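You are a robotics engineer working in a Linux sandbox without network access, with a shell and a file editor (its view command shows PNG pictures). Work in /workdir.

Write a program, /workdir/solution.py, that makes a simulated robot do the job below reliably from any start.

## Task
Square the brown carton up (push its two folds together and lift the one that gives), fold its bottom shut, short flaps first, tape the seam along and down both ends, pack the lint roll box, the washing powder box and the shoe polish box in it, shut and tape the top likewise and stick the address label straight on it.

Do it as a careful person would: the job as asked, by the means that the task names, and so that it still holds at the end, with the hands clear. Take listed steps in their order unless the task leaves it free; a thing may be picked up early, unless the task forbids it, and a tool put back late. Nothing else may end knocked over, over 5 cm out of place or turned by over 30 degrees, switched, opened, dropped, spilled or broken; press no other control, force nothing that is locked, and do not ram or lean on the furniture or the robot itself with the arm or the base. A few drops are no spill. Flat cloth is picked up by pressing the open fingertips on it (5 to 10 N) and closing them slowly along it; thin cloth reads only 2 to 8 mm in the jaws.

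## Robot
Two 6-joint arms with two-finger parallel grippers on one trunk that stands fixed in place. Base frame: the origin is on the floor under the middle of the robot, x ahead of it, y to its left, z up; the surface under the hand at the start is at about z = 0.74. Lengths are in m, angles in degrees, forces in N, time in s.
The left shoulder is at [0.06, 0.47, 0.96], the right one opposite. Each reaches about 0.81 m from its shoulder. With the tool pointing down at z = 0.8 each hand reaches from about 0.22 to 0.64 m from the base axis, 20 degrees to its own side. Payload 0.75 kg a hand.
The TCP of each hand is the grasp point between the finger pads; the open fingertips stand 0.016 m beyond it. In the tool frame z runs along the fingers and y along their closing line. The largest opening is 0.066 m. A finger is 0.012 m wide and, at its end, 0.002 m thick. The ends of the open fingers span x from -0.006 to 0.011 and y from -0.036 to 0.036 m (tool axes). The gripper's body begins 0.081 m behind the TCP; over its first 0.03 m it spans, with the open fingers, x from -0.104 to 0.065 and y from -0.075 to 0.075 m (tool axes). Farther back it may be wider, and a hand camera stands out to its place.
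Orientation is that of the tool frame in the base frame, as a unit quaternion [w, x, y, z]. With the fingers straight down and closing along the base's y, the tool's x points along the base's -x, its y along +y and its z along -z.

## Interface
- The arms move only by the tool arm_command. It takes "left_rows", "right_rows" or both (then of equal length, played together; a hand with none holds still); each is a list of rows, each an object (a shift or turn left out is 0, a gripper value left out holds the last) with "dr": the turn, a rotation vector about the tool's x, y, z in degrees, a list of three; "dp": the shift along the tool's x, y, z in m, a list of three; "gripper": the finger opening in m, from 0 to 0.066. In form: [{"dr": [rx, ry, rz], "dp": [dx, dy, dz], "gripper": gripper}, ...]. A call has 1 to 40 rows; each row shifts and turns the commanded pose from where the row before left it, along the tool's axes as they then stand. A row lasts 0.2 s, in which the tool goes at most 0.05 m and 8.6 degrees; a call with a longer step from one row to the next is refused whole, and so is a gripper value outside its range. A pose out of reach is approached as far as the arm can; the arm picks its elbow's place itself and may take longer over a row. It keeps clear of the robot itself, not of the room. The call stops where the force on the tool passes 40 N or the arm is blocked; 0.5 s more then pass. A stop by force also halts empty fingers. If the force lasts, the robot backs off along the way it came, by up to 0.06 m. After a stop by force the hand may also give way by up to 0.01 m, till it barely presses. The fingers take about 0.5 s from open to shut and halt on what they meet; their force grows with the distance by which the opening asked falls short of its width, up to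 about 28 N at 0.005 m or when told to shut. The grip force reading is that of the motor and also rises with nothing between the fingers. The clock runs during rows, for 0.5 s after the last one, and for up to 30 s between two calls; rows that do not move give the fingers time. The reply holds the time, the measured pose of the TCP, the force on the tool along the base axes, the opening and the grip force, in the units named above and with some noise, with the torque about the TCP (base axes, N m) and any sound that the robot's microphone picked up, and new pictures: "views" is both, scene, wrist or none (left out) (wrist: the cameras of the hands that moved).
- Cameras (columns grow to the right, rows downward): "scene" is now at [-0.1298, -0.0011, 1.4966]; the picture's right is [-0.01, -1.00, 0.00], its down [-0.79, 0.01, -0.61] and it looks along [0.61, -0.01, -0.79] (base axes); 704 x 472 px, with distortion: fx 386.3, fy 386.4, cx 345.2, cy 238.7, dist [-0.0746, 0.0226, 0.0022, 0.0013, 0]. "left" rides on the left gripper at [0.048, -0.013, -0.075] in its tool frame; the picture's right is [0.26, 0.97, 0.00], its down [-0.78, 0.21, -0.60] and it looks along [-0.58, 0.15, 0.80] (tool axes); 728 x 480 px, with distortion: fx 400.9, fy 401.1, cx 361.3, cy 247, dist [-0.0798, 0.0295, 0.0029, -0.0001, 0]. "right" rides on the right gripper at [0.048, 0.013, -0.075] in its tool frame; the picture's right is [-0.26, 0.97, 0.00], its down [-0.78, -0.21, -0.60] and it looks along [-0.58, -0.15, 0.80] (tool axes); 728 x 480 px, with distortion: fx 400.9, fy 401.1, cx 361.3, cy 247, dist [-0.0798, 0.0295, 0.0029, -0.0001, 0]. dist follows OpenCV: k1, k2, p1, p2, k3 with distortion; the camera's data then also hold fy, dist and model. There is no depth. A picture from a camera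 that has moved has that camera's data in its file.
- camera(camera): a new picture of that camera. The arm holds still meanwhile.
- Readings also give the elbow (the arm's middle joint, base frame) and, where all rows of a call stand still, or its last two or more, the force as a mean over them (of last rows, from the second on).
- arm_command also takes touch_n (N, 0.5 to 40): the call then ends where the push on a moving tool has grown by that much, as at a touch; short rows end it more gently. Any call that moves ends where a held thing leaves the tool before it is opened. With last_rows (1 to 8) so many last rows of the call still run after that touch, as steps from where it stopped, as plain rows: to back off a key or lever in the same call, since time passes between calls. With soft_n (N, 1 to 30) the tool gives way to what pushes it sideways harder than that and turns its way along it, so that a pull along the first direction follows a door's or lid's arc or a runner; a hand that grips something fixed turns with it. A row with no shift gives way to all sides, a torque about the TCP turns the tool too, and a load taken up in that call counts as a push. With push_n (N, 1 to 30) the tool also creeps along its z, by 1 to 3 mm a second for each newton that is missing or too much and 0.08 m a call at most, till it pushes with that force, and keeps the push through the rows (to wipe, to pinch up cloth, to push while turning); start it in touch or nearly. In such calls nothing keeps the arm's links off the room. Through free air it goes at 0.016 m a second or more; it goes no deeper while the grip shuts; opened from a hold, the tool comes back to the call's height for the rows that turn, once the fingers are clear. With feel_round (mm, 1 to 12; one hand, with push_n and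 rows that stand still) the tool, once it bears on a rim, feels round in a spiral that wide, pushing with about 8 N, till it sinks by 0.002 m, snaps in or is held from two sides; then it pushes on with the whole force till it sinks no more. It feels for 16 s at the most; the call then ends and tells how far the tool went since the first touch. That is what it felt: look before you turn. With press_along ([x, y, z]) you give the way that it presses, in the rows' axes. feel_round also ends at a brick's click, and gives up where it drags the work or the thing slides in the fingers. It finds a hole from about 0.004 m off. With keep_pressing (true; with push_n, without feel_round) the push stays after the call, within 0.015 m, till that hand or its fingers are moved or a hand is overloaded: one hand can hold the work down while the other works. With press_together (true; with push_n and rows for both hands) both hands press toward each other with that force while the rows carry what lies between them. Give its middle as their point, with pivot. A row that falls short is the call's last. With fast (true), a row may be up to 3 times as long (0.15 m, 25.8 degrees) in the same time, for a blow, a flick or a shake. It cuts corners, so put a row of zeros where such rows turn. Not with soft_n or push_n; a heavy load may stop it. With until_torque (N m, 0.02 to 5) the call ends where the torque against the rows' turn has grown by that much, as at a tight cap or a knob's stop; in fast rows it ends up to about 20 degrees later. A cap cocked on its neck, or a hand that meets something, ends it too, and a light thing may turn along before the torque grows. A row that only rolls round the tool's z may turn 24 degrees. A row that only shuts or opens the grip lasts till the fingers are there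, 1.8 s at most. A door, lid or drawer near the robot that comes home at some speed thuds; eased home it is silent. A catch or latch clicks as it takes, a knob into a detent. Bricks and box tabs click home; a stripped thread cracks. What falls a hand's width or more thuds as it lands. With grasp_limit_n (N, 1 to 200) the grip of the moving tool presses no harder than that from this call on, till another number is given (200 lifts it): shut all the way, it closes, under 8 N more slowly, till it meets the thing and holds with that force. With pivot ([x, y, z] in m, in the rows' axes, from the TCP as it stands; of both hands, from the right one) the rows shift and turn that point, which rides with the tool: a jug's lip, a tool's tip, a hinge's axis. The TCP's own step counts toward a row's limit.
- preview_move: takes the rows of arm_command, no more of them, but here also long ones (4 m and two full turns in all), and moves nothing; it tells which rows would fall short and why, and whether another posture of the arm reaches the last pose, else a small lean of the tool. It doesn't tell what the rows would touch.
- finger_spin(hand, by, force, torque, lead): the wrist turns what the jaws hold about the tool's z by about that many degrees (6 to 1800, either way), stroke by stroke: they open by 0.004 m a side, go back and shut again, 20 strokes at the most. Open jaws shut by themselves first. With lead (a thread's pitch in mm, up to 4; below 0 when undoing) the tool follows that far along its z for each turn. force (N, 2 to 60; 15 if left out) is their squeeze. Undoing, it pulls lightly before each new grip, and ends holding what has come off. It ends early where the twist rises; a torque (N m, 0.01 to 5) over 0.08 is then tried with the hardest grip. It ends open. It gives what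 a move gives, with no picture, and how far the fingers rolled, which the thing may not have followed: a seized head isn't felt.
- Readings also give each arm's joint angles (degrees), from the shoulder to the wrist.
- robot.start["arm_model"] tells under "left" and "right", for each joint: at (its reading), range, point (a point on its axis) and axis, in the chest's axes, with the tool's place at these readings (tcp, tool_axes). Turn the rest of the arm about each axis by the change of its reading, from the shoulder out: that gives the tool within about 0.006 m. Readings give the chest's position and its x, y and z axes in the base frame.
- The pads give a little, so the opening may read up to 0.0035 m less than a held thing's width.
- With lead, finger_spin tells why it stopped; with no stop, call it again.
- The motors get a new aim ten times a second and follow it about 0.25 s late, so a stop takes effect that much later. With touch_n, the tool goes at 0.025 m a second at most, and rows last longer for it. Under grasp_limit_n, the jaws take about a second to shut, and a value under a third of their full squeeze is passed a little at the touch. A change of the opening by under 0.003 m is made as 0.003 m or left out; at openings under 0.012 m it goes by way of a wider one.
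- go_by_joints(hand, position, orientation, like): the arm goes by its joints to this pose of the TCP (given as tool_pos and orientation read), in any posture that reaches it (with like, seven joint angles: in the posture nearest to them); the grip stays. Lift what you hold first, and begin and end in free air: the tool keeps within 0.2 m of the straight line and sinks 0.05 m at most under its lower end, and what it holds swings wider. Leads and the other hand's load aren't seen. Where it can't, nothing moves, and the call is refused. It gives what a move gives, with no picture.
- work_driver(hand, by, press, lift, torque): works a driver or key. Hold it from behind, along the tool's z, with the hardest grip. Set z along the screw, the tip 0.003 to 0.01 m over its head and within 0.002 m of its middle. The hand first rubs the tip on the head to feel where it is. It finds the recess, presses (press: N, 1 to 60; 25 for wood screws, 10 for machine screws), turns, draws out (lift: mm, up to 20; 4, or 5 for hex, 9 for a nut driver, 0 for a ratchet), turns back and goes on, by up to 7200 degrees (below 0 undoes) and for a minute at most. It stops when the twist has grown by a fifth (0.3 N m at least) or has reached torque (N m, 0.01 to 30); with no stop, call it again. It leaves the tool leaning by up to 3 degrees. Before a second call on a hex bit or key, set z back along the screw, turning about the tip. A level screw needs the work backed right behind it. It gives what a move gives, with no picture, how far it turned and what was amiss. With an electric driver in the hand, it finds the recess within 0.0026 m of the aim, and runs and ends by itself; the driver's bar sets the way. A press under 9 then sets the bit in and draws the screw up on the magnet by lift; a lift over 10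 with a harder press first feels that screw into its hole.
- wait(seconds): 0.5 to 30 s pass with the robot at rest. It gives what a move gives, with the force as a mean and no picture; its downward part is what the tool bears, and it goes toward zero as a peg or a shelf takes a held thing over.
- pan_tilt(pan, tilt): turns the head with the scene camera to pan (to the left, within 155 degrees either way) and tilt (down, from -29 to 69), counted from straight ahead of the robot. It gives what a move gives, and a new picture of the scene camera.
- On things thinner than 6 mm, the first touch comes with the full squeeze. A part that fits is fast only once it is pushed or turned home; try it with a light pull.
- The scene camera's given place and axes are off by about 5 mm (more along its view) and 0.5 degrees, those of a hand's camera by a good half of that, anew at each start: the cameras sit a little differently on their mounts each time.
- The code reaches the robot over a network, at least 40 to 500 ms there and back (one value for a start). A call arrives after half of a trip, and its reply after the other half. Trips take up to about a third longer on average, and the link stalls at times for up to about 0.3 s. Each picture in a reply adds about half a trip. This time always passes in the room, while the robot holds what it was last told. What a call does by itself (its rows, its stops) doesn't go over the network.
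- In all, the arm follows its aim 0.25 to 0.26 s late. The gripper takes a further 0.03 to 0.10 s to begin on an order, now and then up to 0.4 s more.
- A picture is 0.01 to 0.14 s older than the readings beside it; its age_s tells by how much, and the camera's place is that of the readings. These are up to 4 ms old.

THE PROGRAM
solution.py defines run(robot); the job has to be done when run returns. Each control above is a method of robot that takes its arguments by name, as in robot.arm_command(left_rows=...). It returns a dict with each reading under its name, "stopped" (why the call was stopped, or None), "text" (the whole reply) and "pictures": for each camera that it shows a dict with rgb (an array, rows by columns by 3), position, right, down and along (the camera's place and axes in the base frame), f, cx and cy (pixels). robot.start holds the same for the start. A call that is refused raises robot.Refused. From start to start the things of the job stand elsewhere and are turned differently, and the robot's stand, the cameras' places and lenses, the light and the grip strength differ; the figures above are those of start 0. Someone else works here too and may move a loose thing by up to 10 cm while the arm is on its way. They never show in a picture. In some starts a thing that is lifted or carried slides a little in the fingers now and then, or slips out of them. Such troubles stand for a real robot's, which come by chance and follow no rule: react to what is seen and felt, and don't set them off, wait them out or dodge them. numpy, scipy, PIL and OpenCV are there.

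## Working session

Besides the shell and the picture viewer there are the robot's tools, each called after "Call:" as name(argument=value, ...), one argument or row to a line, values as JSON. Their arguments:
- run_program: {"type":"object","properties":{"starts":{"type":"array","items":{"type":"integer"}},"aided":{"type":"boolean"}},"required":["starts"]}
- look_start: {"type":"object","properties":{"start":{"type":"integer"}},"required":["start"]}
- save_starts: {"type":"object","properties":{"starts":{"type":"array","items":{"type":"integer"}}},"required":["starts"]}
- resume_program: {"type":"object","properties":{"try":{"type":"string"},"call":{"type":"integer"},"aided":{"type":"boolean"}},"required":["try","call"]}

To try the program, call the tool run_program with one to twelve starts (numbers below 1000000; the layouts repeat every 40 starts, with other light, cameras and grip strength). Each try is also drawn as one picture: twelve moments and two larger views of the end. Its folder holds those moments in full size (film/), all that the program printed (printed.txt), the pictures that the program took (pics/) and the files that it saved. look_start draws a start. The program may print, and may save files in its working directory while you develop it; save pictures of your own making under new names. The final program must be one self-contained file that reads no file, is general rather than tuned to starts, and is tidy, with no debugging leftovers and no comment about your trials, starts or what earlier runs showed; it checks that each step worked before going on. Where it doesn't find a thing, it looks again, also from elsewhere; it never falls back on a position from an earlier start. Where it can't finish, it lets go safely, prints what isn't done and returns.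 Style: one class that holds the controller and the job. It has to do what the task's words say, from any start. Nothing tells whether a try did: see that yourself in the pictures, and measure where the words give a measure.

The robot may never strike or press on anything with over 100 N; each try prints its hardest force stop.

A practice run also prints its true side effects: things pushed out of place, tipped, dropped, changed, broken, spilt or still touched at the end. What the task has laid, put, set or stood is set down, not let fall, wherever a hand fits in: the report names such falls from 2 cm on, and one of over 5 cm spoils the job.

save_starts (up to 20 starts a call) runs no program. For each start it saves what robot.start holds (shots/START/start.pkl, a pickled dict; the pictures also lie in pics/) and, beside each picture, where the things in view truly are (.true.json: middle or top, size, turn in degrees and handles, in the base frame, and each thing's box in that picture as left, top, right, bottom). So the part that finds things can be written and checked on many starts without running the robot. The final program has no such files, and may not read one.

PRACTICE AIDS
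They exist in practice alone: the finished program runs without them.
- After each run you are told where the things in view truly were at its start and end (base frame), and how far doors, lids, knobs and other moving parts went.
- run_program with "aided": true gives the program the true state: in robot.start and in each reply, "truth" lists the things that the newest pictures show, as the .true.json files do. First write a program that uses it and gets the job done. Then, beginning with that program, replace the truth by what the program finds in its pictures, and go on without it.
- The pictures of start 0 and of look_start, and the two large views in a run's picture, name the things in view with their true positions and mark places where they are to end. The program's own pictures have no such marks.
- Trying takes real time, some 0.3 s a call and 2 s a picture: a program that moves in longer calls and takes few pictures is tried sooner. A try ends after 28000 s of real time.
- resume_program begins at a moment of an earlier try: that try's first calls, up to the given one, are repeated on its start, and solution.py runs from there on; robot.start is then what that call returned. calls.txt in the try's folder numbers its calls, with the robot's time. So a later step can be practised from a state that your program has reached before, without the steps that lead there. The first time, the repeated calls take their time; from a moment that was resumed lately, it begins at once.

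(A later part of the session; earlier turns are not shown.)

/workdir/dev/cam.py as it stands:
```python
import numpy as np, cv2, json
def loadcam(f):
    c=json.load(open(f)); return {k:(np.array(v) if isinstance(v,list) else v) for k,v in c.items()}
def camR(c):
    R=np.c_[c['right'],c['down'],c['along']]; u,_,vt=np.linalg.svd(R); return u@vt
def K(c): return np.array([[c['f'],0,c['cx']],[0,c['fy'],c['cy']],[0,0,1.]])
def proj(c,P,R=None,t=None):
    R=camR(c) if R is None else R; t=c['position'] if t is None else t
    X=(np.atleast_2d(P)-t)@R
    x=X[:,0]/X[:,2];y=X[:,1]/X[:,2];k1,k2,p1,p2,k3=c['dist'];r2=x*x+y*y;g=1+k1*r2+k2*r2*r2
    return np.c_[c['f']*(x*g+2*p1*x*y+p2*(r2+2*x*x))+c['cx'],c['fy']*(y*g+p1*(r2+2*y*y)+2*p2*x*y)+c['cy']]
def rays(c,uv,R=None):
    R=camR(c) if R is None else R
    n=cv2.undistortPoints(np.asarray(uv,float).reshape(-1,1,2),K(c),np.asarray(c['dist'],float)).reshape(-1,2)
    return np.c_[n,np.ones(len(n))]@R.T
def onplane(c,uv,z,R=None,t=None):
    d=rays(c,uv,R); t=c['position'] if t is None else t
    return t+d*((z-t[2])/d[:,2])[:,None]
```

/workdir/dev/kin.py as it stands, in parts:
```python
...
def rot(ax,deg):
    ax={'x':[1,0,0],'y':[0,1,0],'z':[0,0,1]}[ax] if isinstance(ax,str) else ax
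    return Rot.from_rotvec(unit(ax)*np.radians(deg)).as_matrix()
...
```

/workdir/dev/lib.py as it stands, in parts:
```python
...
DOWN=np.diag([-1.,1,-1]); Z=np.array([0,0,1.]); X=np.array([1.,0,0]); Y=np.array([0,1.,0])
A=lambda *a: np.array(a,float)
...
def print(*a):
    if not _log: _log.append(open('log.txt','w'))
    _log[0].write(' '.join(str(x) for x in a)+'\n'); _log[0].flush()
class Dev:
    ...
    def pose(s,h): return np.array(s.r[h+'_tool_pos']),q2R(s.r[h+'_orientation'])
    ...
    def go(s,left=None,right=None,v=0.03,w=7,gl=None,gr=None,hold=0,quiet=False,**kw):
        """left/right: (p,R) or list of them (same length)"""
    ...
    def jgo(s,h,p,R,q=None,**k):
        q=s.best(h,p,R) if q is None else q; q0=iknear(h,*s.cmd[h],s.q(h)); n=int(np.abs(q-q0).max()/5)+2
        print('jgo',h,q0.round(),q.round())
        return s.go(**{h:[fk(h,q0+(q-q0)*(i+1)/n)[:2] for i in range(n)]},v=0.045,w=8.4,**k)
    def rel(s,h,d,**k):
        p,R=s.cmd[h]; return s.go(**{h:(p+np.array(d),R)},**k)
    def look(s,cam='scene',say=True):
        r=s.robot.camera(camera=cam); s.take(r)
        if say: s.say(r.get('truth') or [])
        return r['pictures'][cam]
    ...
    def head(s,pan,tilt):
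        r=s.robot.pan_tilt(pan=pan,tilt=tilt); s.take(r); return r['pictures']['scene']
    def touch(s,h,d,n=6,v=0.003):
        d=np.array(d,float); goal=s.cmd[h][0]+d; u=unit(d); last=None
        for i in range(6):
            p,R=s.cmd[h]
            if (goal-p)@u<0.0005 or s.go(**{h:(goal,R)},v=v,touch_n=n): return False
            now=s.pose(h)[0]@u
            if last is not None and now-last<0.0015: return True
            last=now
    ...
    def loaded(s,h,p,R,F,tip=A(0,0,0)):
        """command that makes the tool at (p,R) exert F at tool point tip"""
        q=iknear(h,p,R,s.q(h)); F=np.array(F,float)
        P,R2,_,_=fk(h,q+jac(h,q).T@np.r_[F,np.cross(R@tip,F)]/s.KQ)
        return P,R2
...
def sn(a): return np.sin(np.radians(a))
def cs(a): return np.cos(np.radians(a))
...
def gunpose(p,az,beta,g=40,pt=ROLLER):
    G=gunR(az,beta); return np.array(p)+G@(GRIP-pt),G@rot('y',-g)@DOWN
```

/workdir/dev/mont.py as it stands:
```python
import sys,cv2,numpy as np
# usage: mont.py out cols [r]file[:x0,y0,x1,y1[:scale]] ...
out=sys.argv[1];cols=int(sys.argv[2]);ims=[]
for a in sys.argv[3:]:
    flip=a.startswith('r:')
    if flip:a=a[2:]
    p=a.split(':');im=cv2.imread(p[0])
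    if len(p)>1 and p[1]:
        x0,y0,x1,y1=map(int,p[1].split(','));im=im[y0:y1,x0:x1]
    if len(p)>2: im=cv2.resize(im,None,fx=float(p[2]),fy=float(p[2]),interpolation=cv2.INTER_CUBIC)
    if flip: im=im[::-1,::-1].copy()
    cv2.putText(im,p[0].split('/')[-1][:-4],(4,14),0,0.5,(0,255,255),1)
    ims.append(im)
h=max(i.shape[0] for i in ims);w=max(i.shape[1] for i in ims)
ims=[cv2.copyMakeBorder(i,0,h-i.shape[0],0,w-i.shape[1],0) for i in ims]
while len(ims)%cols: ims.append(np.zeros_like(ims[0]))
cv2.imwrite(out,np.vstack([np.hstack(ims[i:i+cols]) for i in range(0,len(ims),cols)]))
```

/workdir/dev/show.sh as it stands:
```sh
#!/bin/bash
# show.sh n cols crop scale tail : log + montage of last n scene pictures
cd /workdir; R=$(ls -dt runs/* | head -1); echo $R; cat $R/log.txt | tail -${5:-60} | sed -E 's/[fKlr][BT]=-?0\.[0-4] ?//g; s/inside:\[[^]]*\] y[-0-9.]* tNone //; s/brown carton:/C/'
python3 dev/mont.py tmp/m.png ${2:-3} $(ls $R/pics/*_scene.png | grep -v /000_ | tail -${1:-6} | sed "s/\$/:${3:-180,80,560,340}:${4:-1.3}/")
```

View /workdir/start0/pics/000_scene.png

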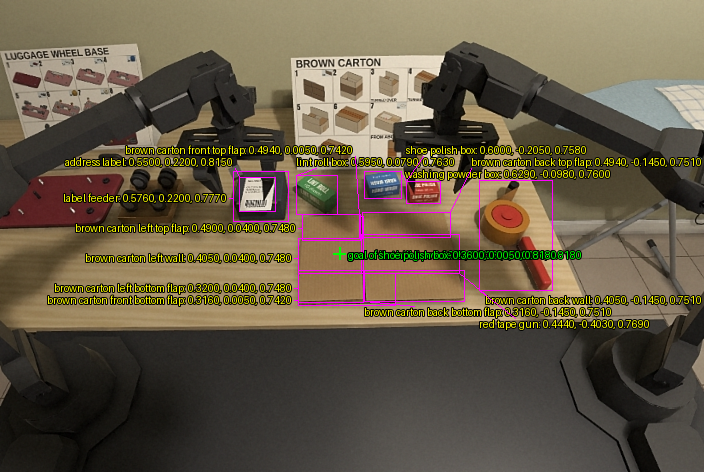

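```bash
cd /workdir; ls runs/026_start0/pics runs/025_start0/pics runs/024_start0/pics runs/023_start0/pics; cat runs/026_start0/calls.txt | cut -c1-150; cat runs/027_start0/log.txt | cut -c1-220; ls tmp
```

```text
runs/023_start0/pics:
000_left.json
000_left.png
000_right.json
000_right.png
000_scene.json
000_scene.png
001_scene.json
001_scene.png
003_right.json
003_right.png
005_right.json
005_right.png
008_right.json
008_right.png
010_right.json
010_right.png
012_right.json
012_right.png
015_scene.json
015_scene.png
018_scene.json
018_scene.png

runs/024_start0/pics:
009_right.json
009_right.png
010_right.json
010_right.png
016_right.json
016_right.png
018_right.json
018_right.png
019_scene.json
019_scene.png
023_right.json
023_right.png
030_right.json
030_right.png
032_right.json
032_right.png
033_scene.json
033_scene.png
037_right.json
037_right.png
044_right.json
044_right.png
046_right.json
046_right.png
047_scene.json
047_scene.png
052_right.json
052_right.png
058_right.json
058_right.png
060_right.json
060_right.png
061_scene.json
061_scene.png

runs/025_start0/pics:
010_right.json
010_right.png
016_right.json
016_right.png
019_scene.json
019_scene.png
022_scene.json
022_scene.png
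025_scene.json
025_scene.png
027_scene.json
027_scene.png
029_scene.json
029_scene.png
031_scene.json
031_scene.png

runs/026_start0/pics:
010_right.json
010_right.png
016_right.json
016_right.png
019_scene.json
019_scene.png
023_scene.json
023_scene.png
026_scene.json
026_scene.png
028_scene.json
028_scene.png
030_scene.json
030_scene.png
032_scene.json
032_scene.png
1 1.1 s pan_tilt
2 4.2 s arm_command
3 4.4 s camera
4 5.6 s arm_command
5 5.7 s camera
6 7.6 s arm_command
7 7.7 s camera
8 9.6 s arm_command
9 11.2 s arm_command
10 12.8 s arm_command
11 16.2 s arm_command
12 16.2 s camera
13 23.3 s arm_command
14 24.8 s pan_tilt
15 29.1 s arm_command
16 30.7 s arm_command
17 30.8 s camera
18 32.0 s arm_command
19 34.0 s arm_command
20 34.1 s camera
21 36.3 s arm_command
22 36.4 s camera
23 38.5 s arm_command
24 38.6 s camera
25 40.9 s arm_command
26 41.0 s camera
#15 l [0.3875 0.0879 0.7829] lag [ 2.5 -3.3 -2.6] [-0.5 -0.4  0.4] F [-3.8, 4.3, 1.2] w 0.0 q [45 37 91 18 42 32]
#16 l [0.3907 0.0855 0.7653] lag [-0.7 -0.9  0. ] [-0.1 -0.1 -0.2] F [-2.7, 1.4, 1.7] w 0.0 q [45 40 91 19 39 31]
     ['stopped in row 9 (left hand)']
#17 l [0.3911 0.0851 0.7652] lag [-1.1 -0.5  0. ] [-0.  -0.  -0.3] F [-1.2, 1.1, 2.3] w 0.0 q [45 40 91 19 39 31]
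     ['stopped in row 4 (left hand)']
#18 l [0.3911 0.0851 0.7652] lag [-1.1 -0.5 -4. ] [-0.  -0.  -0.3] F [-1.7, 1.8, 5.0] w 0.0 q [45 40 91 19 39 31]
jgo right [   3.  -16.  133.  -35.   16. -152.] [ 43.  -8. 130. -86.  16. -96.]
#19 r [ 0.4174 -0.2169  0.997 ] lag [-4.   1.   6.3] [-1.7 -1.9  1.8] F [-2.4, -1.7, -2.7] w 0.0216 q [ 43  -7 130 -84  16 -95]
   gun 92 [ 0.015 -0.022 -0.091] [0.777, 1.097] []
#22 r [ 0.4203 -0.215   0.9676] lag [-6.9 -0.9  0. ] [-2.9 -1.7  2.2] F [0.2, 1.0, 0.3] w 0.0216 q [  42   -3  132 -110   17  -67]
     ['stopped in row 15 (right hand)']
#23 r [ 0.4218 -0.2145  0.9671] lag [-8.4 -1.4  0. ] [-3.  -1.   2.5] F [1.3, 0.9, 1.7] w 0.0216 q [  43   -2  132 -112   18  -64]
     ['stopped in row 6 (right hand)']
   gun 93 [ 0.013 -0.021 -0.092] [0.751, 1.069] []
#25 r [ 0.4253 -0.2169  0.9645] lag [ -9.7  -0.6 -15.6] [-3.2  0.5  2.5] F [-3.1, -3.9, 11.1] w 0.0216 q [  42   -2  131 -110   17  -64]
   gun 90 [ 0.007 -0.018 -0.093] [0.752, 1.062] []
#27 r [ 0.413  -0.1938  0.9657] lag [-11.8   1.6 -16.6] [-3.3 -0.   2.5] F [-0.4, -5.2, 11.4] w 0.0216 q [  47   -1  130 -100   21  -70]
   gun 89 [ 0.005 -0.019 -0.093] [0.752, 1.062] []
#29 r [ 0.3997 -0.1673  0.9664] lag [-12.9   0.6 -17.3] [-3.2  0.3  2.2] F [-1.1, -4.1, 12.9] w 0.0216 q [ 52   1 127 -95  25 -73]
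   gun 89 [ 0.006 -0.019 -0.093] [0.752, 1.063] []
#31 r [ 0.3855 -0.1408  0.9669] lag [-13.2  -0.4 -18. ] [-3.6  0.   2.3] F [1.0, -4.0, 10.4] w 0.0216 q [ 57   3 124 -90  29 -74]
   gun 89 [ 0.005 -0.019 -0.093] [0.752, 1.063] []
#33 r [ 0.37   -0.126   0.9852] lag [-7.7  2.2 13.7] [-0.2 -2.6  1.9] F [1.2, -0.2, -8.3] w 0.0216 q [ 61   2 119 -71  33 -94]
   gun 86 [ 0.002 -0.023 -0.093] [0.766, 1.083] []
err.py
fing.py
lay.png
m.png
m2.png
stiff.py
```

```bash
cd /workdir; python3 dev/mont.py tmp/m.png 2 runs/023_start0/pics/003_right.png runs/023_start0/pics/005_right.png runs/023_start0/pics/008_right.png runs/023_start0/pics/010_right.png; ls runs/027_start0 runs/027_start0/film
```

```text
runs/027_start0:
calls.txt
film
film.png
log.txt
pics
printed.txt
rec.pkl
solution.py
state.pkl

runs/027_start0/film:
00_8s.png
01_13s.png
02_25s.png
03_31s.png
04_36s.png
05_38s.png
06_43s.png
07_45s.png
08_47s.png
09_49s.png
10_54s.png
11_54s.png
```

View /workdir/tmp/m.png

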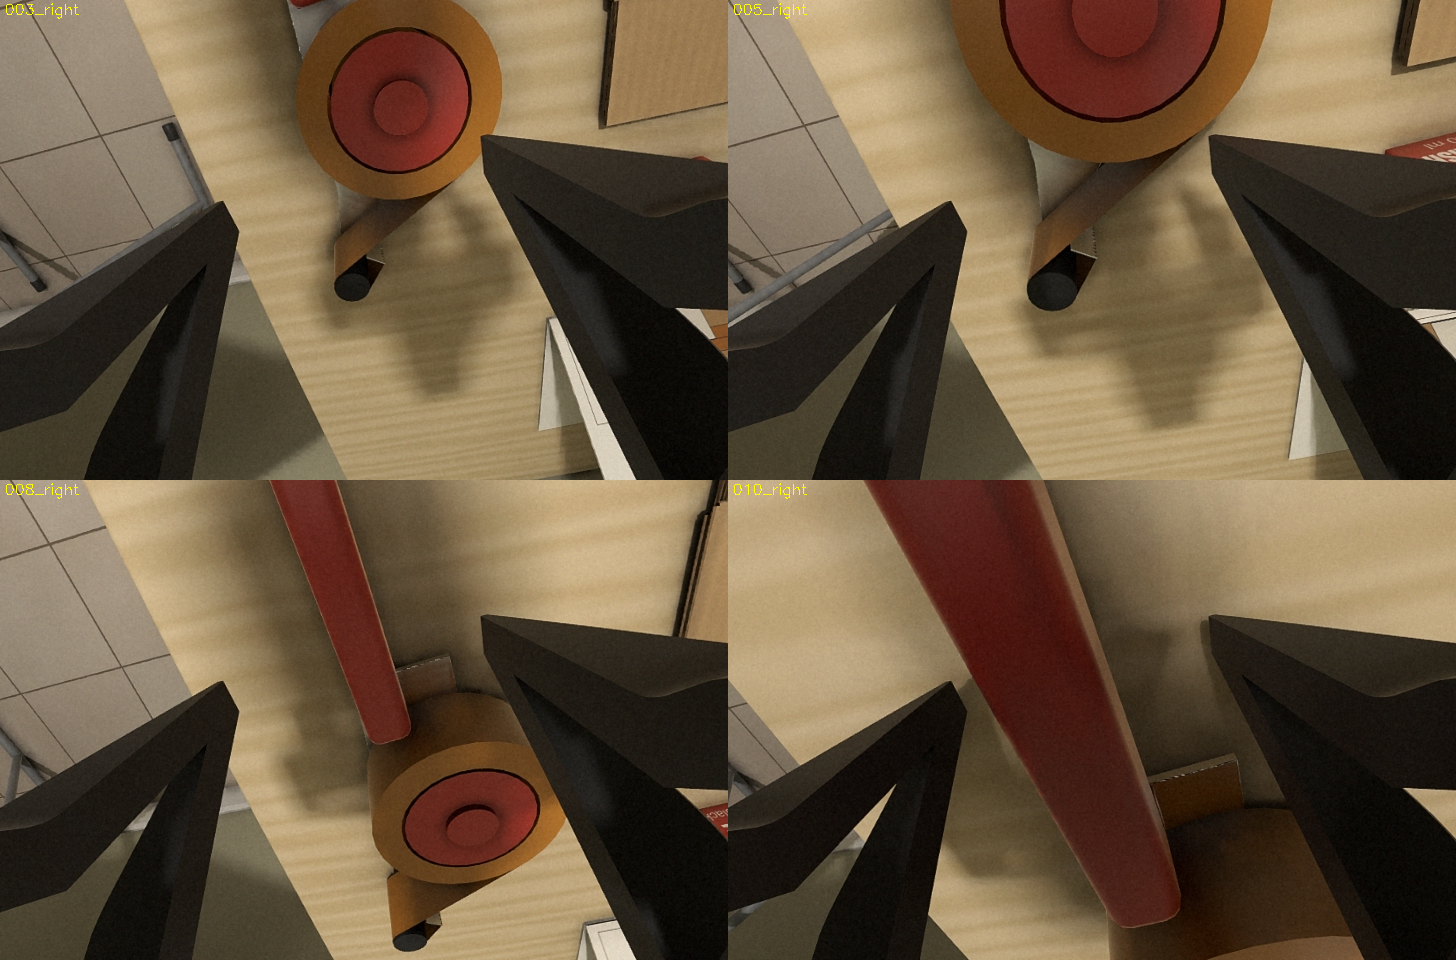

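```bash
cd /workdir; cat > solution.py <<'E'
import sys; sys.path.insert(0,'/workdir/dev')
from lib import *
def run(robot):
    d=Dev(robot,('026_start0',14))
    def G():
        d.look(say=False); g=d.truth['red tape gun']; v=np.array(g['centre'])-g['handles'][0]; print('   gun',g['tilt'],v,g['centre'],g['foot_top_z'],d.truth['brown carton']['centre'],[k for k in d.truth if 'tape' in k and 'gun' not in k])
    d.go(left=(A(0.35,0.45,1.05),DOWN),quiet=True)
    d.head(0,52)
    az=90;t=rot('z',az)@Y
    for k,beta in enumerate((-35,-5,25,40)):
        P=A(0.42,0.03,0.80)
        d.jgo('right',*gunpose(P,az,beta,32))
        d.touch('right',[0,0,-0.07],n=6); G()
        p,R=d.pose('right')
        for i in range(3):
            d.go(right=d.loaded('right',p+t*0.04*i,R,A(0,0,-12)),v=0.008,hold=2)
        G()
        d.rel('right',Z*0.06,v=0.008,hold=2); G()
E
```

```text
(no output)
```

Call:
resume_program(
  try="026_start0",
  call=14,
  aided=true,
)

```text
start 0: the program crashed; ended at 81 s after 26 calls; force stops 0; side effects: post gun is still touched; picture: runs/028_start0/film.png
truly, at the start (base frame, m): brown carton middle [0.405, 0.005, 0.742], turned -90.0 degrees; lint roll box middle [0.595, 0.079, 0.763], turned 138.0 degrees; brown carton inside top [0.36, 0.005, 0.818], turned -90.0 degrees; washing powder box middle [0.629, -0.098, 0.76], turned 10.0 degrees; shoe polish box middle [0.6, -0.205, 0.758], turned -177.0 degrees; address label middle [0.55, 0.22, 0.815], turned -90.0 degrees; brown carton back bottom flap middle [0.316, -0.145, 0.751], turned to 0.0 degrees (shut 90.0, open 0.0); brown carton back wall middle [0.405, -0.145, 0.751], turned to 178.0 degrees (shut 90.0, open 0.0); brown carton left bottom flap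 middle [0.32, 0.04, 0.748], turned to 0.0 degrees (shut 90.0, open 0.0); brown carton front bottom flap middle [0.316, 0.005, 0.742], turned to 0.0 degrees (shut 90.0, open 0.0); brown carton back top flap middle [0.494, -0.145, 0.751], turned to 0.0 degrees (shut 90.0, open 0.0); brown carton left wall middle [0.405, 0.04, 0.748], turned to 2.0 degrees (shut 90.0, open 0.0); brown carton left top flap middle [0.49, 0.04, 0.748], turned to 0.0 degrees (shut 90.0, open 0.0); brown carton front top flap middle [0.494, 0.005, 0.742], turned to 0.0 degrees (shut 90.0, open 0.0); label feeder middle [0.576, 0.22, 0.777], turned -90.0 degrees; red tape gun middle [0.444, -0.403, 0.769], turned 5.0 degrees
truly, at the end (base frame, m): brown carton middle [0.402, -0.007, 0.742], turned -88.0 degrees; lint roll box middle [0.595, 0.079, 0.763], turned 138.0 degrees; brown carton inside top [0.358, -0.009, 0.818], turned -88.0 degrees; shoe polish box middle [0.6, -0.205, 0.758], turned -177.0 degrees; address label middle [0.55, 0.22, 0.815], turned -90.0 degrees; red tape gun middle [0.38, 0.061, 0.91], turned 70.0 degrees; brown carton left bottom flap middle [0.316, 0.025, 0.748], turned to 0.0 degrees (shut 90.0, open 0.0); brown carton left wall middle [0.401, 0.028, 0.748], turned to 2.0 degrees (shut 90.0, open 0.0); brown carton front bottom flap middle [0.313, -0.01, 0.742], turned to 0.0 degrees (shut 90.0, open 0.0); brown carton left top flap middle [0.486, 0.032, 0.748], turned to 0.2 degrees (shut 90.0, open 0.0); brown carton front top flap middle [0.491, -0.003, 0.742], turned to 0.0 degrees (shut 90.0, open 0.0); brown carton back bottom flap middle [0.319, -0.16, 0.751], turned to 0.0 degrees (shut 90.0, open 0.0); brown carton back wall middle [0.408, -0.157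, 0.751], turned to 178.0 degrees (shut 90.0, open 0.0); twin castor middle [0.555, 0.482, 0.784], turned -90.0 degrees; brown carton back top flap middle [0.497, -0.153, 0.751], turned to 0.0 degrees (shut 90.0, open 0.0); twin castor middle [0.555, 0.558, 0.784], turned -90.0 degrees
truly, parts that move: brown carton back bottom flap turns from 90 (shut) to 0 (open) degrees: 0 at the start, 0 to 0 on the way, 0 at the end; brown carton back wall turns from 90 (shut) to 0 (open) degrees: 178 at the start, 178 to 178 on the way, 178 at the end; brown carton left bottom flap turns from 90 (shut) to 0 (open) degrees: 0 at the start, 0 to 0 on the way, 0 at the end; brown carton front bottom flap turns from 90 (shut) to 0 (open) degrees: 0 at the start, 0 to 0 on the way, 0 at the end; brown carton back top flap turns from 90 (shut) to 0 (open) degrees: 0 at the start, 0 to 0 on the way, 0 at the end; brown carton left wall turns from 90 (shut) to 0 (open) degrees: 2 at the start, 2 to 2 on the way, 2 at the end; brown carton left top flap turns from 90 (shut) to 0 (open) degrees: 0 at the start, 0 to 0.4 on the way, 0.2 at the end; brown carton front top flap turns from 90 (shut) to 0 (open) degrees: 0 at the start, 0 to 0 on the way, 0 at the end
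Traceback (most recent call last):
  File "solution.py", line 12, in run
    d.jgo('right',*gunpose(P,az,beta,32))
    ~~~~~^^^^^^^^^^^^^^^^^^^^^^^^^^^^^^^^
  File "/workdir/dev/lib.py", line 101, in jgo
    q=s.best(h,p,R) if q is None else q; q0=iknear(h,*s.cmd[h],s.q(h)); n=int(np.abs(q-q0).max()/5)+2
      ~~~~~~^^^^^^^
  File "/workdir/dev/lib.py", line 99, in best
    return max(ik(h,p,R),key=lambda q:-abs(q[3])-abs(q[5])*.5-1000*(margin(q)<0))
ValueError: max() iterable argument is empty
```

```bash
cd /workdir; dev/show.sh 12 3 200,80,520,330 1.4 60
```

```text
runs/028_start0
jgo right [   3.  -16.  133.  -35.   16. -152.] [ 58.  17. 106. 118.  13.  17.]
#17 r [0.3458 0.0144 0.979 ] lag [0.3 3.8 5.9] [ 0.4 -1.6  1. ] F [-2.4, -4.5, -1.1] w 0.0216 q [ 55  15 108 111  13  11]
#18 r [0.3326 0.0305 0.9767] lag [-0.2  4.5  6.8] [ 0.6 -1.3  0.8] F [-3.8, -5.2, -1.7] w 0.0216 q [ 58  17 106 118  13  18]
#19 r [0.3322 0.0368 0.9383] lag [ 0.2 -1.8  0. ] [ 0.2  1.4 -0.8] F [1.1, 0.2, -0.9] w 0.0216 q [ 58  22 108 140  18  -8]
     ['stopped in row 19 (right hand)']
#20 r [0.3316 0.0387 0.9357] lag [ 0.8 -3.7  0. ] [ 0.1  2.8 -1.4] F [0.0, 0.8, -0.4] w 0.0216 q [ 58  23 108 142  19 -11]
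     ['stopped in row 7 (right hand)']
#21 r [0.332  0.0411 0.932 ] lag [ 0.4 -6.1  0. ] [-0.2  4.5 -2.3] F [-0.4, 0.0, 1.4] w 0.0216 q [ 58  24 108 145  20 -16]
     ['stopped in row 7 (right hand)']
#22 r [0.3321 0.0426 0.9288] lag [ 0.3 -7.6  0. ] [-0.4  6.  -3.1] F [0.2, 1.1, -0.7] w 0.0216 q [ 58  24 108 146  22 -19]
     ['stopped in row 7 (right hand)']
#23 r [0.3325 0.0448 0.925 ] lag [ -0.1  -9.8 -11.5] [-1.   7.5 -3.6] F [-2.2, -0.6, 5.6] w 0.0216 q [ 58  25 108 149  24 -23]
   gun 97 [ 0.074  0.013 -0.058] [0.402, 0.043, 0.902] [0.743, 1.061] [0.405, 0.005, 0.742] []
#25 r [0.3312 0.046  0.9095] lag [ -1.9  -9.6 -11.8] [-0.9  7.8 -3.5] F [-0.6, -1.3, 4.6] w 0.0216 q [ 58  27 108 150  25 -32]
#26 r [0.2966 0.0437 0.8953] lag [-7.3 -7.6  3.1] [ 0.1  8.3 -3.8] F [3.0, 5.8, -0.3] w 0.0226 q [ 62  26 112 162  26 -43]
#27 r [0.2566 0.0427 0.8935] lag [-7.2 -6.8  5.7] [ 0.1  8.5 -3.9] F [3.4, 4.9, 0.6] w 0.0226 q [ 68  25 117 174  28 -52]
   gun 91 [ 0.085  0.013 -0.039] [0.336, 0.042, 0.884] [0.745, 1.024] [0.405, 0.005, 0.742] []
#29 r [0.2478 0.0346 0.9329] lag [ 1.6  1.3 26.3] [ 1.1  3.3 -1.7] F [1.5, 1.8, -9.6] w 0.0218 q [ 69  17 117 174  18 -46]
   gun 92 [ 0.077  0.011 -0.054] [0.322, 0.033, 0.912] [0.758, 1.066] [0.405, 0.005, 0.742] []
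jgo right [ 69.  14. 116. 172.  13. -40.] [42. 31. 74. 59. 44. 96.]
#31 r [0.4277 0.0426 1.0076] lag [ 8.2 -7.6 -4.9] [-0.3  4.5 -2.4] F [-5.7, -5.3, -4.7] w 0.0218 q [44 31 74 59 42 92]
#32 r [0.4321 0.0474 0.9613] lag [  3.8 -12.4   0. ] [-1.3  4.7 -2.5] F [-1.0, -0.4, 1.6] w 0.0218 q [44 35 76 68 39 81]
     ['stopped in row 22 (right hand)']
#33 r [0.4341 0.0486 0.9609] lag [  1.8 -13.6   0. ] [-2.1  4.3 -1.9] F [3.4, 1.9, 1.9] w 0.0218 q [44 35 76 70 39 80]
     ['stopped in row 8 (right hand)']
   gun 99 [ 0.03   0.015 -0.089] [0.468, 0.047, 0.909] [0.746, 1.073] [0.405, 0.005, 0.742] []
#35 r [0.4309 0.0585 0.9598] lag [ -0.6 -14.9 -27.8] [-3.2  4.9 -1.7] F [-3.6, -3.8, 14.0] w 0.0218 q [44 36 75 70 38 76]
#36 r [0.4003 0.0541 0.957 ] lag [ -9.9 -10.7 -23.3] [-3.1  8.8 -2.9] F [3.7, 1.2, 12.1] w 0.0218 q [47 32 84 77 34 66]
#37 r [0.3585 0.0512 0.9372] lag [-7.7 -8.  -2. ] [-1.7  5.7 -2.2] F [4.0, 4.2, 3.3] w 0.0221 q [51 29 93 83 30 62]
   gun 119 [ 0.036  0.043 -0.077] [0.397, 0.07, 0.89] [0.733, 1.047] [0.405, 0.0, 0.742] []
#39 r [0.3459 0.0462 0.9608] lag [ 4.9 -3.  34.4] [ 1.5  3.3 -2.3] F [0.9, 1.7, -8.6] w 0.0221 q [52 25 92 69 32 79]
   gun 115 [ 0.031  0.039 -0.081] [0.38, 0.061, 0.91] [0.751, 1.069] [0.402, -0.007, 0.742] []
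```

View /workdir/tmp/m.png

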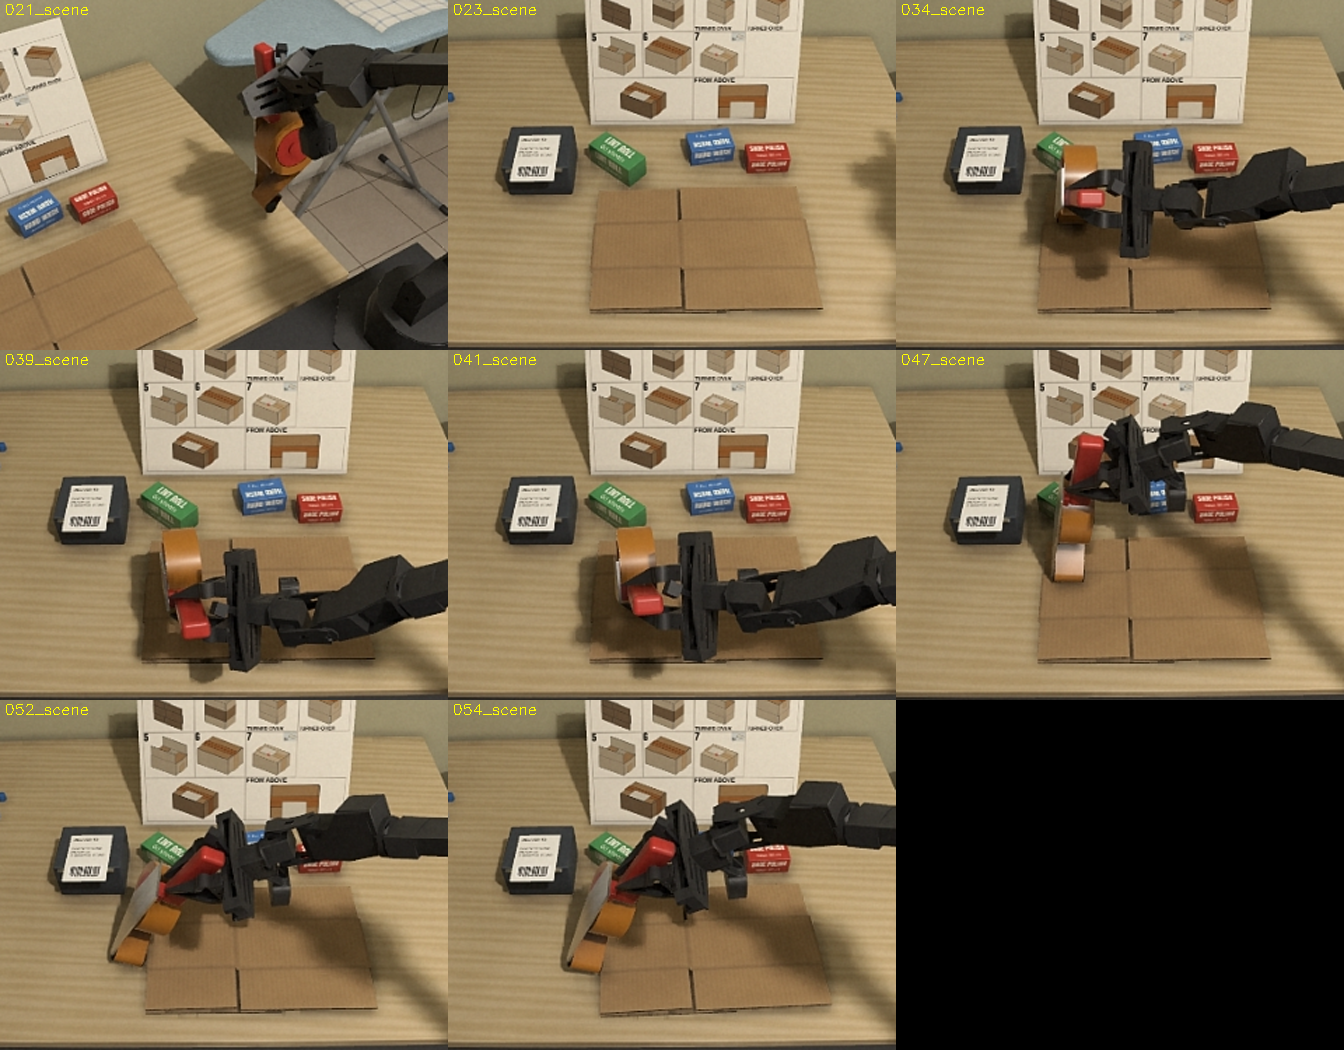

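```bash
cd /workdir; cat runs/024_start0/solution.py; grep -v '^#[0-9]* r' runs/024_start0/log.txt | cut -c1-200; cat runs/026_start0/solution.py; cat runs/022_start0/solution.py; cat runs/020_start0/solution.py; cat runs/014_start0/solution.py
```

```text
import sys; sys.path.insert(0,'/workdir/dev')
from lib import *
def run(robot):
    d=Dev(robot,('023_start0',7))
    for tilt,xx,zz in ((0,0.04,0.021),(0,0.04,0.029),(22,0.035,0.021),(22,0.0,0.021)):
        d.look('right',False)
        g=d.truth['red tape gun']; M=rot('z',g['yaw']); Hd=np.array(g['handles'][0])
        R=M@rot('y',-tilt)@DOWN; p=Hd+M@A(xx,-0.003,0); p[2]=0.74+zz
        d.go(right=(p-R[:,2]*0.06,R),gr=0.05,quiet=True)
        d.go(right=(p,R),v=0.015)
        d.go(gr=0.0,hold=3,quiet=True)
        for h in (0.05,0.05):
            d.rel('right',[0,0,h],hold=3,v=0.015,quiet=True); d.look('right',False); g=d.truth['red tape gun']; print(tilt,xx,zz,'->',g['tilt'],g['foot_top_z'],d.r.get('right_mean force'),d.r['right_moment'],d.r['right_width'],d.r['right_finger_force'])
        d.look(say=False)
        d.rel('right',[0,0,-0.1],v=0.015,quiet=True); d.go(gr=0.05,hold=2,quiet=True); d.rel('right',[0,0,0.07],quiet=True)
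0 0.04 0.021 -> 11 [0.738, 0.859] [1.29, 0.22, -7.83] [-0.12, -0.04, -0.02] 0.0218 26.3
0 0.04 0.021 -> 26 [0.736, 0.929] [0.39, 0.42, -7.93] [-0.1, -0.01, -0.02] 0.0218 26.8
0 0.04 0.029 -> 11 [0.738, 0.856] [0.12, -0.04, -8.88] [-0.12, 0.04, 0.03] 0.0218 27.8
0 0.04 0.029 -> 24 [0.741, 0.925] [0.49, 0.33, -8.45] [-0.03, 0.12, -0.04] 0.0218 28.3
22 0.035 0.021 -> 11 [0.738, 0.856] [0.4, -0.3, -7.95] [-0.02, 0.01, 0.13] 0.0216 27.8
22 0.035 0.021 -> 18 [0.761, 0.915] [0.62, 0.37, -8.88] [-0.05, 0.17, 0.06] 0.0216 28.2
22 0.0 0.021 -> 10 [0.739, 0.85] [1.28, -0.29, -6.02] [-0.03, 0.0, 0.14] 0.0216 27.7
22 0.0 0.021 -> 23 [0.737, 0.91] [0.72, -0.01, -7.58] [-0.04, 0.08, 0.07] 0.0216 27.7
import sys; sys.path.insert(0,'/workdir/dev')
from lib import *
def run(robot):
    d=Dev(robot,('023_start0',7))
    g=d.truth['red tape gun']; M=rot('z',g['yaw']); C=np.array(g['centre'])
    R=M@rot('y',-12)@DOWN; p=C+M@(GRIP+A(0,-0.003,-0.002))
    d.jgo('right',p-R[:,2]*0.07,R,gr=0.05,quiet=True)
    d.go(right=(p,R),v=0.015)
    d.go(gr=0.0,hold=3,quiet=True)
    d.rel('right',[0,0,0.2],v=0.015); d.look('right',False); print(d.truth['red tape gun'])
    P=A(0.45,-0.48,0.80)
    d.jgo('right',*gunpose(P,0,-10)); d.head(-30,48); print(d.truth['red tape gun'])
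    d.touch('right',[0,0,-0.07],n=6); d.look(say=False); print(d.truth['red tape gun'])
    d.rel('right',[0,0,-0.002],hold=2)
    for i in range(3):
        d.rel('right',[0,0.04,0],v=0.008,hold=2); d.look(say=False); print(d.truth['red tape gun'])
    d.rel('right',[0,0.03,0.03],v=0.008,hold=2); d.look(say=False); print(d.truth['red tape gun'])
import sys; sys.path.insert(0,'/workdir/dev')
from lib import *
def run(robot):
    d=Dev(robot,('020_start0',64))
    d.rel('left',[-0.02,0.06,0.0]); d.rel('right',[0,0,0.07],v=0.005); d.look()
    d.take(robot.wait(seconds=20)); d.look()
import sys; sys.path.insert(0,'/workdir/dev')
from lib import *
def run(robot):
    d=Dev(robot,('017_start0',38))
    d.rel('right',[0,0,-0.004])
    tip=A(0.0025,-0.033,0.016); p,R=d.pose('right'); t=p+R@tip
    for a,F in ((12,5),(4,5),(-3,6),(-4,18)):
        d.go(right=d.loaded('right',*at(t,frame(A(0,sn(a),-cs(a)),x=-X),tip),A(0,0,-F),A(0,0,0.016)),w=3)
    d.look()
    tl=A(0.0025,0,0.016)
    H=A(0.363,0.117,0.82)
    def P(a,r=0.055):
        u=np.clip(a/90,0,1)
        R=frame(A(0.4,-0.87,-0.35)*(1-u)+u*A(0.85,-0.45,-0.3),x=-Z)
        return at(H+A(-r*cs(a),-r*sn(a),0),R,tl)
    p,R=P(-30)
    d.jgo('left',p+A(0,0.03,0.1),R); d.go(left=(p,R))
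    def arc(a0,a1):
        d.go(left=[P(a) for a in np.linspace(a0,a1,int(abs(a1-a0)/10)+2)],v=0.01,quiet=True)
    a0=-30
    for a in (60,90,120,145):
        arc(a0,a); d.look(); a0=a-85; arc(a,a0); d.look()
    arc(a0,0); d.look()
import sys; sys.path.insert(0,'/workdir/dev')
from lib import *
def run(robot):
    d=Dev(robot)
    d.head(0,52)
    x=0.38; T=0.74
    R={'right':frame(A(0,sn(20),-cs(20)),x=-X),'left':frame(A(0,-sn(40),-cs(40)),x=-X)}
    tip={'right':A(0.0025,-0.033,0.016),'left':A(0.0025,-0.002,0.016)}
    y={'left':0.130,'right':-0.270}
    for z in (0.9,0.76): d.go(**{h:at([x,y[h],z],R[h],tip[h]) for h in HANDS},gl=0.0,gr=0.066,quiet=True)
    z0={}
    tp=lambda h:d.pose(h)[0]+d.pose(h)[1]@tip[h]
    for h in HANDS:
        d.touch(h,[0,0,-0.045]); z0[h]=tp(h)[2]
    print(z0)
    goal={'left':A(x,0.116,z0['left']),'right':A(x,-0.258,z0['right']+0.008)}
    off={h:A(0,0,0) for h in HANDS}
    def servo(F,n=2,a=0,say=True):
        for i in range(n):
            d.go(**{h:d.loaded(h,*at(goal[h]+off[h],R[h],tip[h]),F*A(0,SG[h]*cs(a),-sn(a)*(h=='right'))-Z*6*(h=='left'),tip[h]) for h in HANDS},v=0.005,hold=2,quiet=True)
            for h in HANDS:
                e=goal[h]-tp(h)
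                if i==n-1: print(F,h,'err',np.round(e*1000,1),d.r.get(h+'_mean force'))
                if a==0: off[h]+=e*A(.7,0,.7*(h=='right'))
    servo(0,3); d.look()
    goal['left'][1]=0.114;goal['right'][1]=-0.254
    for F in (4,10,18): servo(F,1)
    d.look()
    c=goal['right']+A(0,0.15,-0.005)
    for th,F in ((6,18),(12,18),(20,15),(30,12),(45,10),(60,10),(75,10),(85,10),(92,10)):
        goal['right']=c+0.15*A(0,-cs(th),sn(th)); servo(F,1,np.degrees(np.arctan2(.15*sn(th),.22+.15*cs(th)))); d.look()
    d.rel('right',[0,-0.06,0.04]); d.look()
    d.take(robot.wait(seconds=10)); d.look()
```

```bash
cd /workdir; python3 dev/mont.py tmp/m.png 2 runs/024_start0/pics/019_scene.png runs/024_start0/pics/033_scene.png runs/024_start0/pics/047_scene.png runs/024_start0/pics/061_scene.png
```

```text
(no output)
```

View /workdir/tmp/m.png

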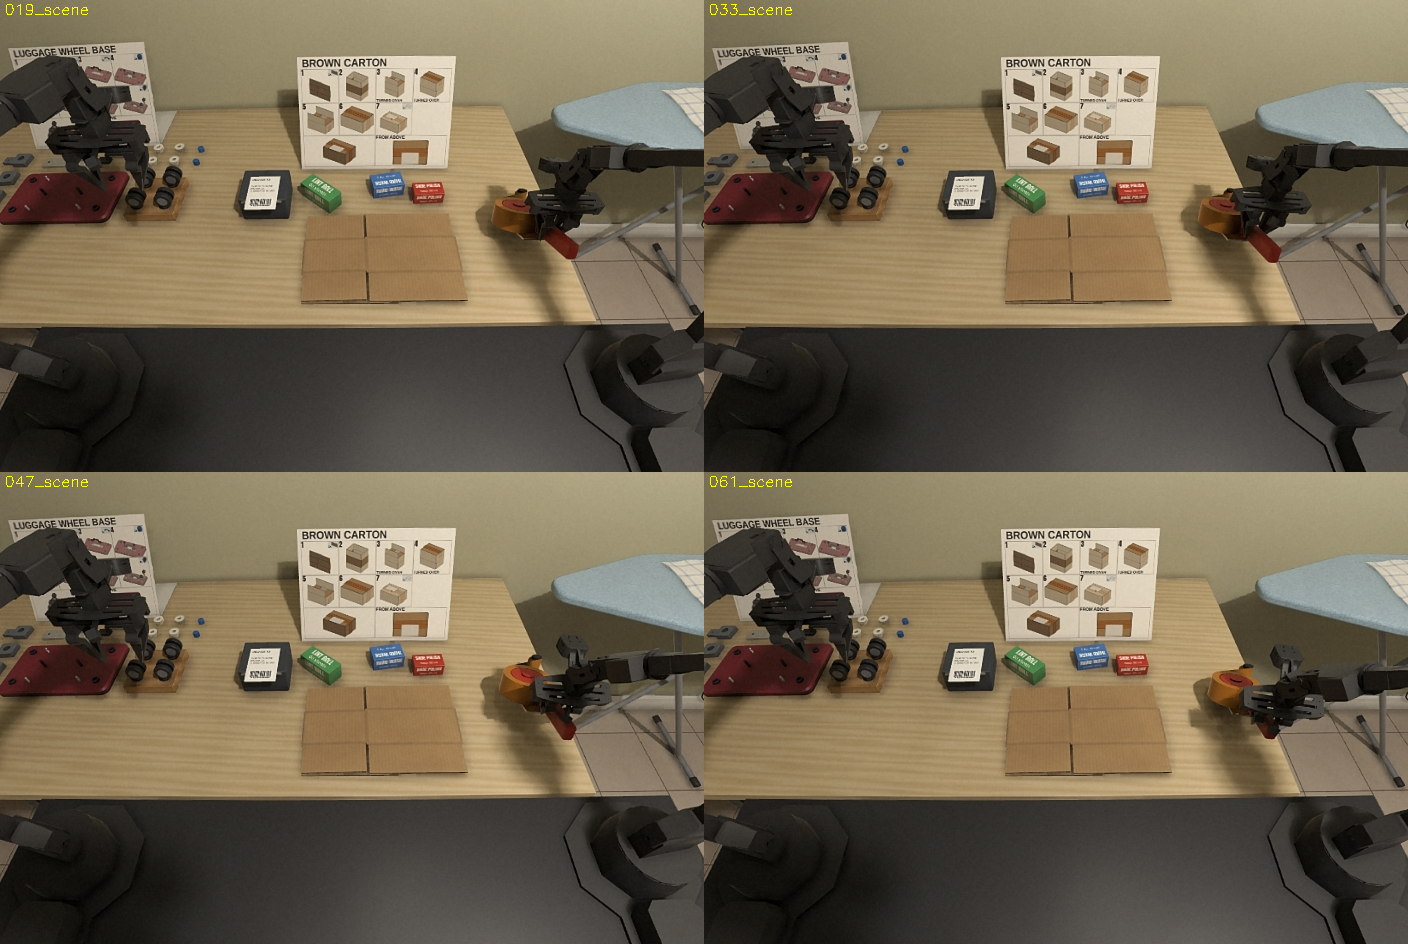

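```bash
cd /workdir; cat > solution.py <<'E'
import sys; sys.path.insert(0,'/workdir/dev')
from lib import *
def run(robot):
    d=Dev(robot)
    d.go(left=(A(0.35,0.45,1.05),DOWN),quiet=True)
    d.head(-25,40)
    def G(m=''):
        d.look(say=False); g=d.truth['red tape gun']; p,R=d.pose('right'); v=np.array(g['centre'])-g['handles'][0]
        print('   gun',m,g['tilt'],'v_tool',R.T@v,'handle_tool',R.T@(g['handles'][0]-p),g['foot_top_z'],d.r['right_width'])
    g=d.truth['red tape gun']; M=rot('z',g['yaw']); C=np.array(g['centre'])
    R=M@rot('y',-10)@DOWN; p=C+M@A(-0.105,-0.02,-0.004)
    d.jgo('right',p-R[:,2]*0.07,R,gr=0.05,quiet=True)
    d.go(right=(p,R),v=0.015)
    d.go(gr=0.0,hold=3,quiet=True); G()
    L=0.25; N=p+M@A(L,0,0)
    for a in (20,40,60,80):
        d.go(right=(N+M@A(-L*cs(a),0,L*sn(a)+0.01),R),v=0.02,quiet=True); G(a)
    p=A(0.42,-0.35,1.08)
    d.go(right=(p,R),v=0.02); G('air')
    for t in (-20,-30,0,10,20,30,45,0):
        d.go(right=(p,M@rot('y',t)@DOWN),hold=5,quiet=True); G(t)
E
```

```text
(no output)
```

Call:
run_program(
  starts=[0],
  aided=true,
)

```text
start 0: the program ran to its end; ended at 38 s after 32 calls; force stops 0; side effects: post gun is still touched; picture: runs/029_start0/film.png
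truly, at the start (base frame, m): brown carton middle [0.405, 0.005, 0.742], turned -90.0 degrees; lint roll box middle [0.595, 0.079, 0.763], turned 138.0 degrees; brown carton inside top [0.36, 0.005, 0.818], turned -90.0 degrees; washing powder box middle [0.629, -0.098, 0.76], turned 10.0 degrees; shoe polish box middle [0.6, -0.205, 0.758], turned -177.0 degrees; address label middle [0.55, 0.22, 0.815], turned -90.0 degrees; brown carton back bottom flap middle [0.316, -0.145, 0.751], turned to 0.0 degrees (shut 90.0, open 0.0); brown carton back wall middle [0.405, -0.145, 0.751], turned to 178.0 degrees (shut 90.0, open 0.0); brown carton left bottom flap middle [0.32, 0.04, 0.748], turned to 0.0 degrees (shut 90.0, open 0.0); brown carton front bottom flap middle [0.316, 0.005, 0.742], turned to 0.0 degrees (shut 90.0, open 0.0); brown carton back top flap middle [0.494, -0.145, 0.751], turned to 0.0 degrees (shut 90.0, open 0.0); brown carton left wall middle [0.405, 0.04, 0.748], turned to 2.0 degrees (shut 90.0, open 0.0); brown carton left top flap middle [0.49, 0.04, 0.748], turned to 0.0 degrees (shut 90.0, open 0.0); brown carton front top flap middle [0.494, 0.005, 0.742], turned to 0.0 degrees (shut 90.0, open 0.0); label feeder middle [0.576, 0.22, 0.777], turned -90.0 degrees; red tape gun middle [0.444, -0.403, 0.769], turned 5.0 degrees
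truly, at the end (base frame, m): brown carton middle [0.405, 0.005, 0.742], turned -90.0 degrees; lint roll box middle [0.595, 0.079, 0.763], turned 138.0 degrees; brown carton inside top [0.36, 0.005, 0.818], turned -90.0 degrees; washing powder box middle [0.629, -0.098, 0.76], turned 10.0 degrees; shoe polish box middle [0.6, -0.205, 0.758], turned -177.0 degrees; address label middle [0.55, 0.22, 0.815], turned -90.0 degrees; red tape gun middle [0.429, -0.329, 0.957], turned 124.0 degrees; twin castor middle [0.555, 0.482, 0.784], turned -90.0 degrees; twin castor middle [0.555, 0.558, 0.784], turned -90.0 degrees; brown carton right wall middle [0.405, -0.18, 0.744], turned to 2.0 degrees (shut 90.0, open 0.0); twin castor middle [0.635, 0.482, 0.784], turned -90.0 degrees; brown carton back wall middle [0.405, -0.145, 0.751], turned to 178.0 degrees (shut 90.0, open 0.0); brown carton back top flap middle [0.494, -0.145, 0.751], turned to 0.0 degrees (shut 90.0, open 0.0); castor block middle [0.595, 0.53, 0.753], turned -90.0 degrees; brown carton back bottom flap middle [0.316, -0.145, 0.751], turned to 0.0 degrees (shut 90.0, open 0.0); label feeder middle [0.576, 0.22, 0.777], turned -90.0 degrees
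truly, parts that move: brown carton back bottom flap turns from 90 (shut) to 0 (open) degrees: 0 at the start, 0 to 0 on the way, 0 at the end; brown carton back wall turns from 90 (shut) to 0 (open) degrees: 178 at the start, 178 to 178 on the way, 178 at the end; brown carton left bottom flap turns from 90 (shut) to 0 (open) degrees: 0 at the start, 0 to 0 on the way, 0 at the end; brown carton front bottom flap turns from 90 (shut) to 0 (open) degrees: 0 at the start, 0 to 0 on the way, 0 at the end; brown carton back top flap turns from 90 (shut) to 0 (open) degrees: 0 at the start, 0 to 0 on the way, 0 at the end; brown carton left wall turns from 90 (shut) to 0 (open) degrees: 2 at the start, 2 to 2 on the way, 2 at the end; brown carton left top flap turns from 90 (shut) to 0 (open) degrees: 0 at the start, 0 to 0 on the way, 0 at the end; brown carton front top flap turns from 90 (shut) to 0 (open) degrees: 0 at the start, 0 to 0 on the way, 0 at the end
```

```bash
cd /workdir; dev/show.sh 12 4 250,30,600,430 1.0 60
```

```text
runs/029_start0
jgo right [52. 13. 74. -0. 94. 51.] [  8.  -3. 143.  -1.  29.   4.]
#4 r [ 0.3382 -0.4278  0.7659] lag [ 2.9 -4.3 -0.9] [-0.8 -0.2  0.1] F [-4.0, -0.1, 2.6] w 0.0499 q [  8  13 143   1  14   3]
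   gun  0 v_tool [-0.0925  0.0175  0.0165] handle_tool [-0.0132 -0.0031 -0.0014] [0.74, 0.798] 0.0222
   gun 20 20 v_tool [-0.0827  0.014   0.0451] handle_tool [-0.0166 -0.0015  0.0036] [0.737, 0.902] 0.0219
   gun 40 40 v_tool [-0.0637  0.0174  0.0679] handle_tool [-0.0176 -0.0004  0.0105] [0.735, 0.981] 0.0219
   gun 60 64 v_tool [-0.0281  0.0195  0.0889] handle_tool [-0.0164  0.0003  0.0187] [0.734, 1.041] 0.0219
   gun 80 75 v_tool [-0.0094  0.021   0.0929] handle_tool [-0.0139 -0.0006  0.0217] [0.746, 1.065] 0.0218
#15 r [ 0.4225 -0.3479  1.0705] lag [-2.5 -2.1  9.5] [-0.2 -1.3 -0.1] F [6.6, 3.2, -3.1] w 0.0218 q [20 -1 90 -2 83 15]
   gun air 76 v_tool [-0.008   0.0207  0.0924] handle_tool [-0.0124 -0.0006  0.0216] [0.802, 1.119] 0.0218
   gun -20 76 v_tool [0.0047 0.021  0.092 ] handle_tool [-0.0102 -0.0018  0.0258] [0.801, 1.118] 0.0218
   gun -30 75 v_tool [0.0199 0.0198 0.0902] handle_tool [-0.0081 -0.0023  0.0288] [0.802, 1.118] 0.0218
   gun 0 103 v_tool [0.0193 0.0216 0.0902] handle_tool [-0.008  -0.0001  0.0249] [0.803, 1.121] 0.0218
   gun 10 112 v_tool [0.0201 0.0209 0.0899] handle_tool [-0.0083  0.0003  0.0245] [0.811, 1.123] 0.0218
   gun 20 117 v_tool [0.0115 0.0207 0.0916] handle_tool [-0.0098 -0.0012  0.0218] [0.819, 1.124] 0.0218
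   gun 30 117 v_tool [0.0004 0.0215 0.0928] handle_tool [-0.0115 -0.0024  0.0194] [0.821, 1.125] 0.0218
   gun 45 118 v_tool [0.0002 0.0205 0.0919] handle_tool [-0.011  -0.002   0.0202] [0.821, 1.124] 0.0218
   gun 0 91 v_tool [-0.0003  0.0214  0.093 ] handle_tool [-0.012  -0.0001  0.022 ] [0.8, 1.114] 0.0218
```

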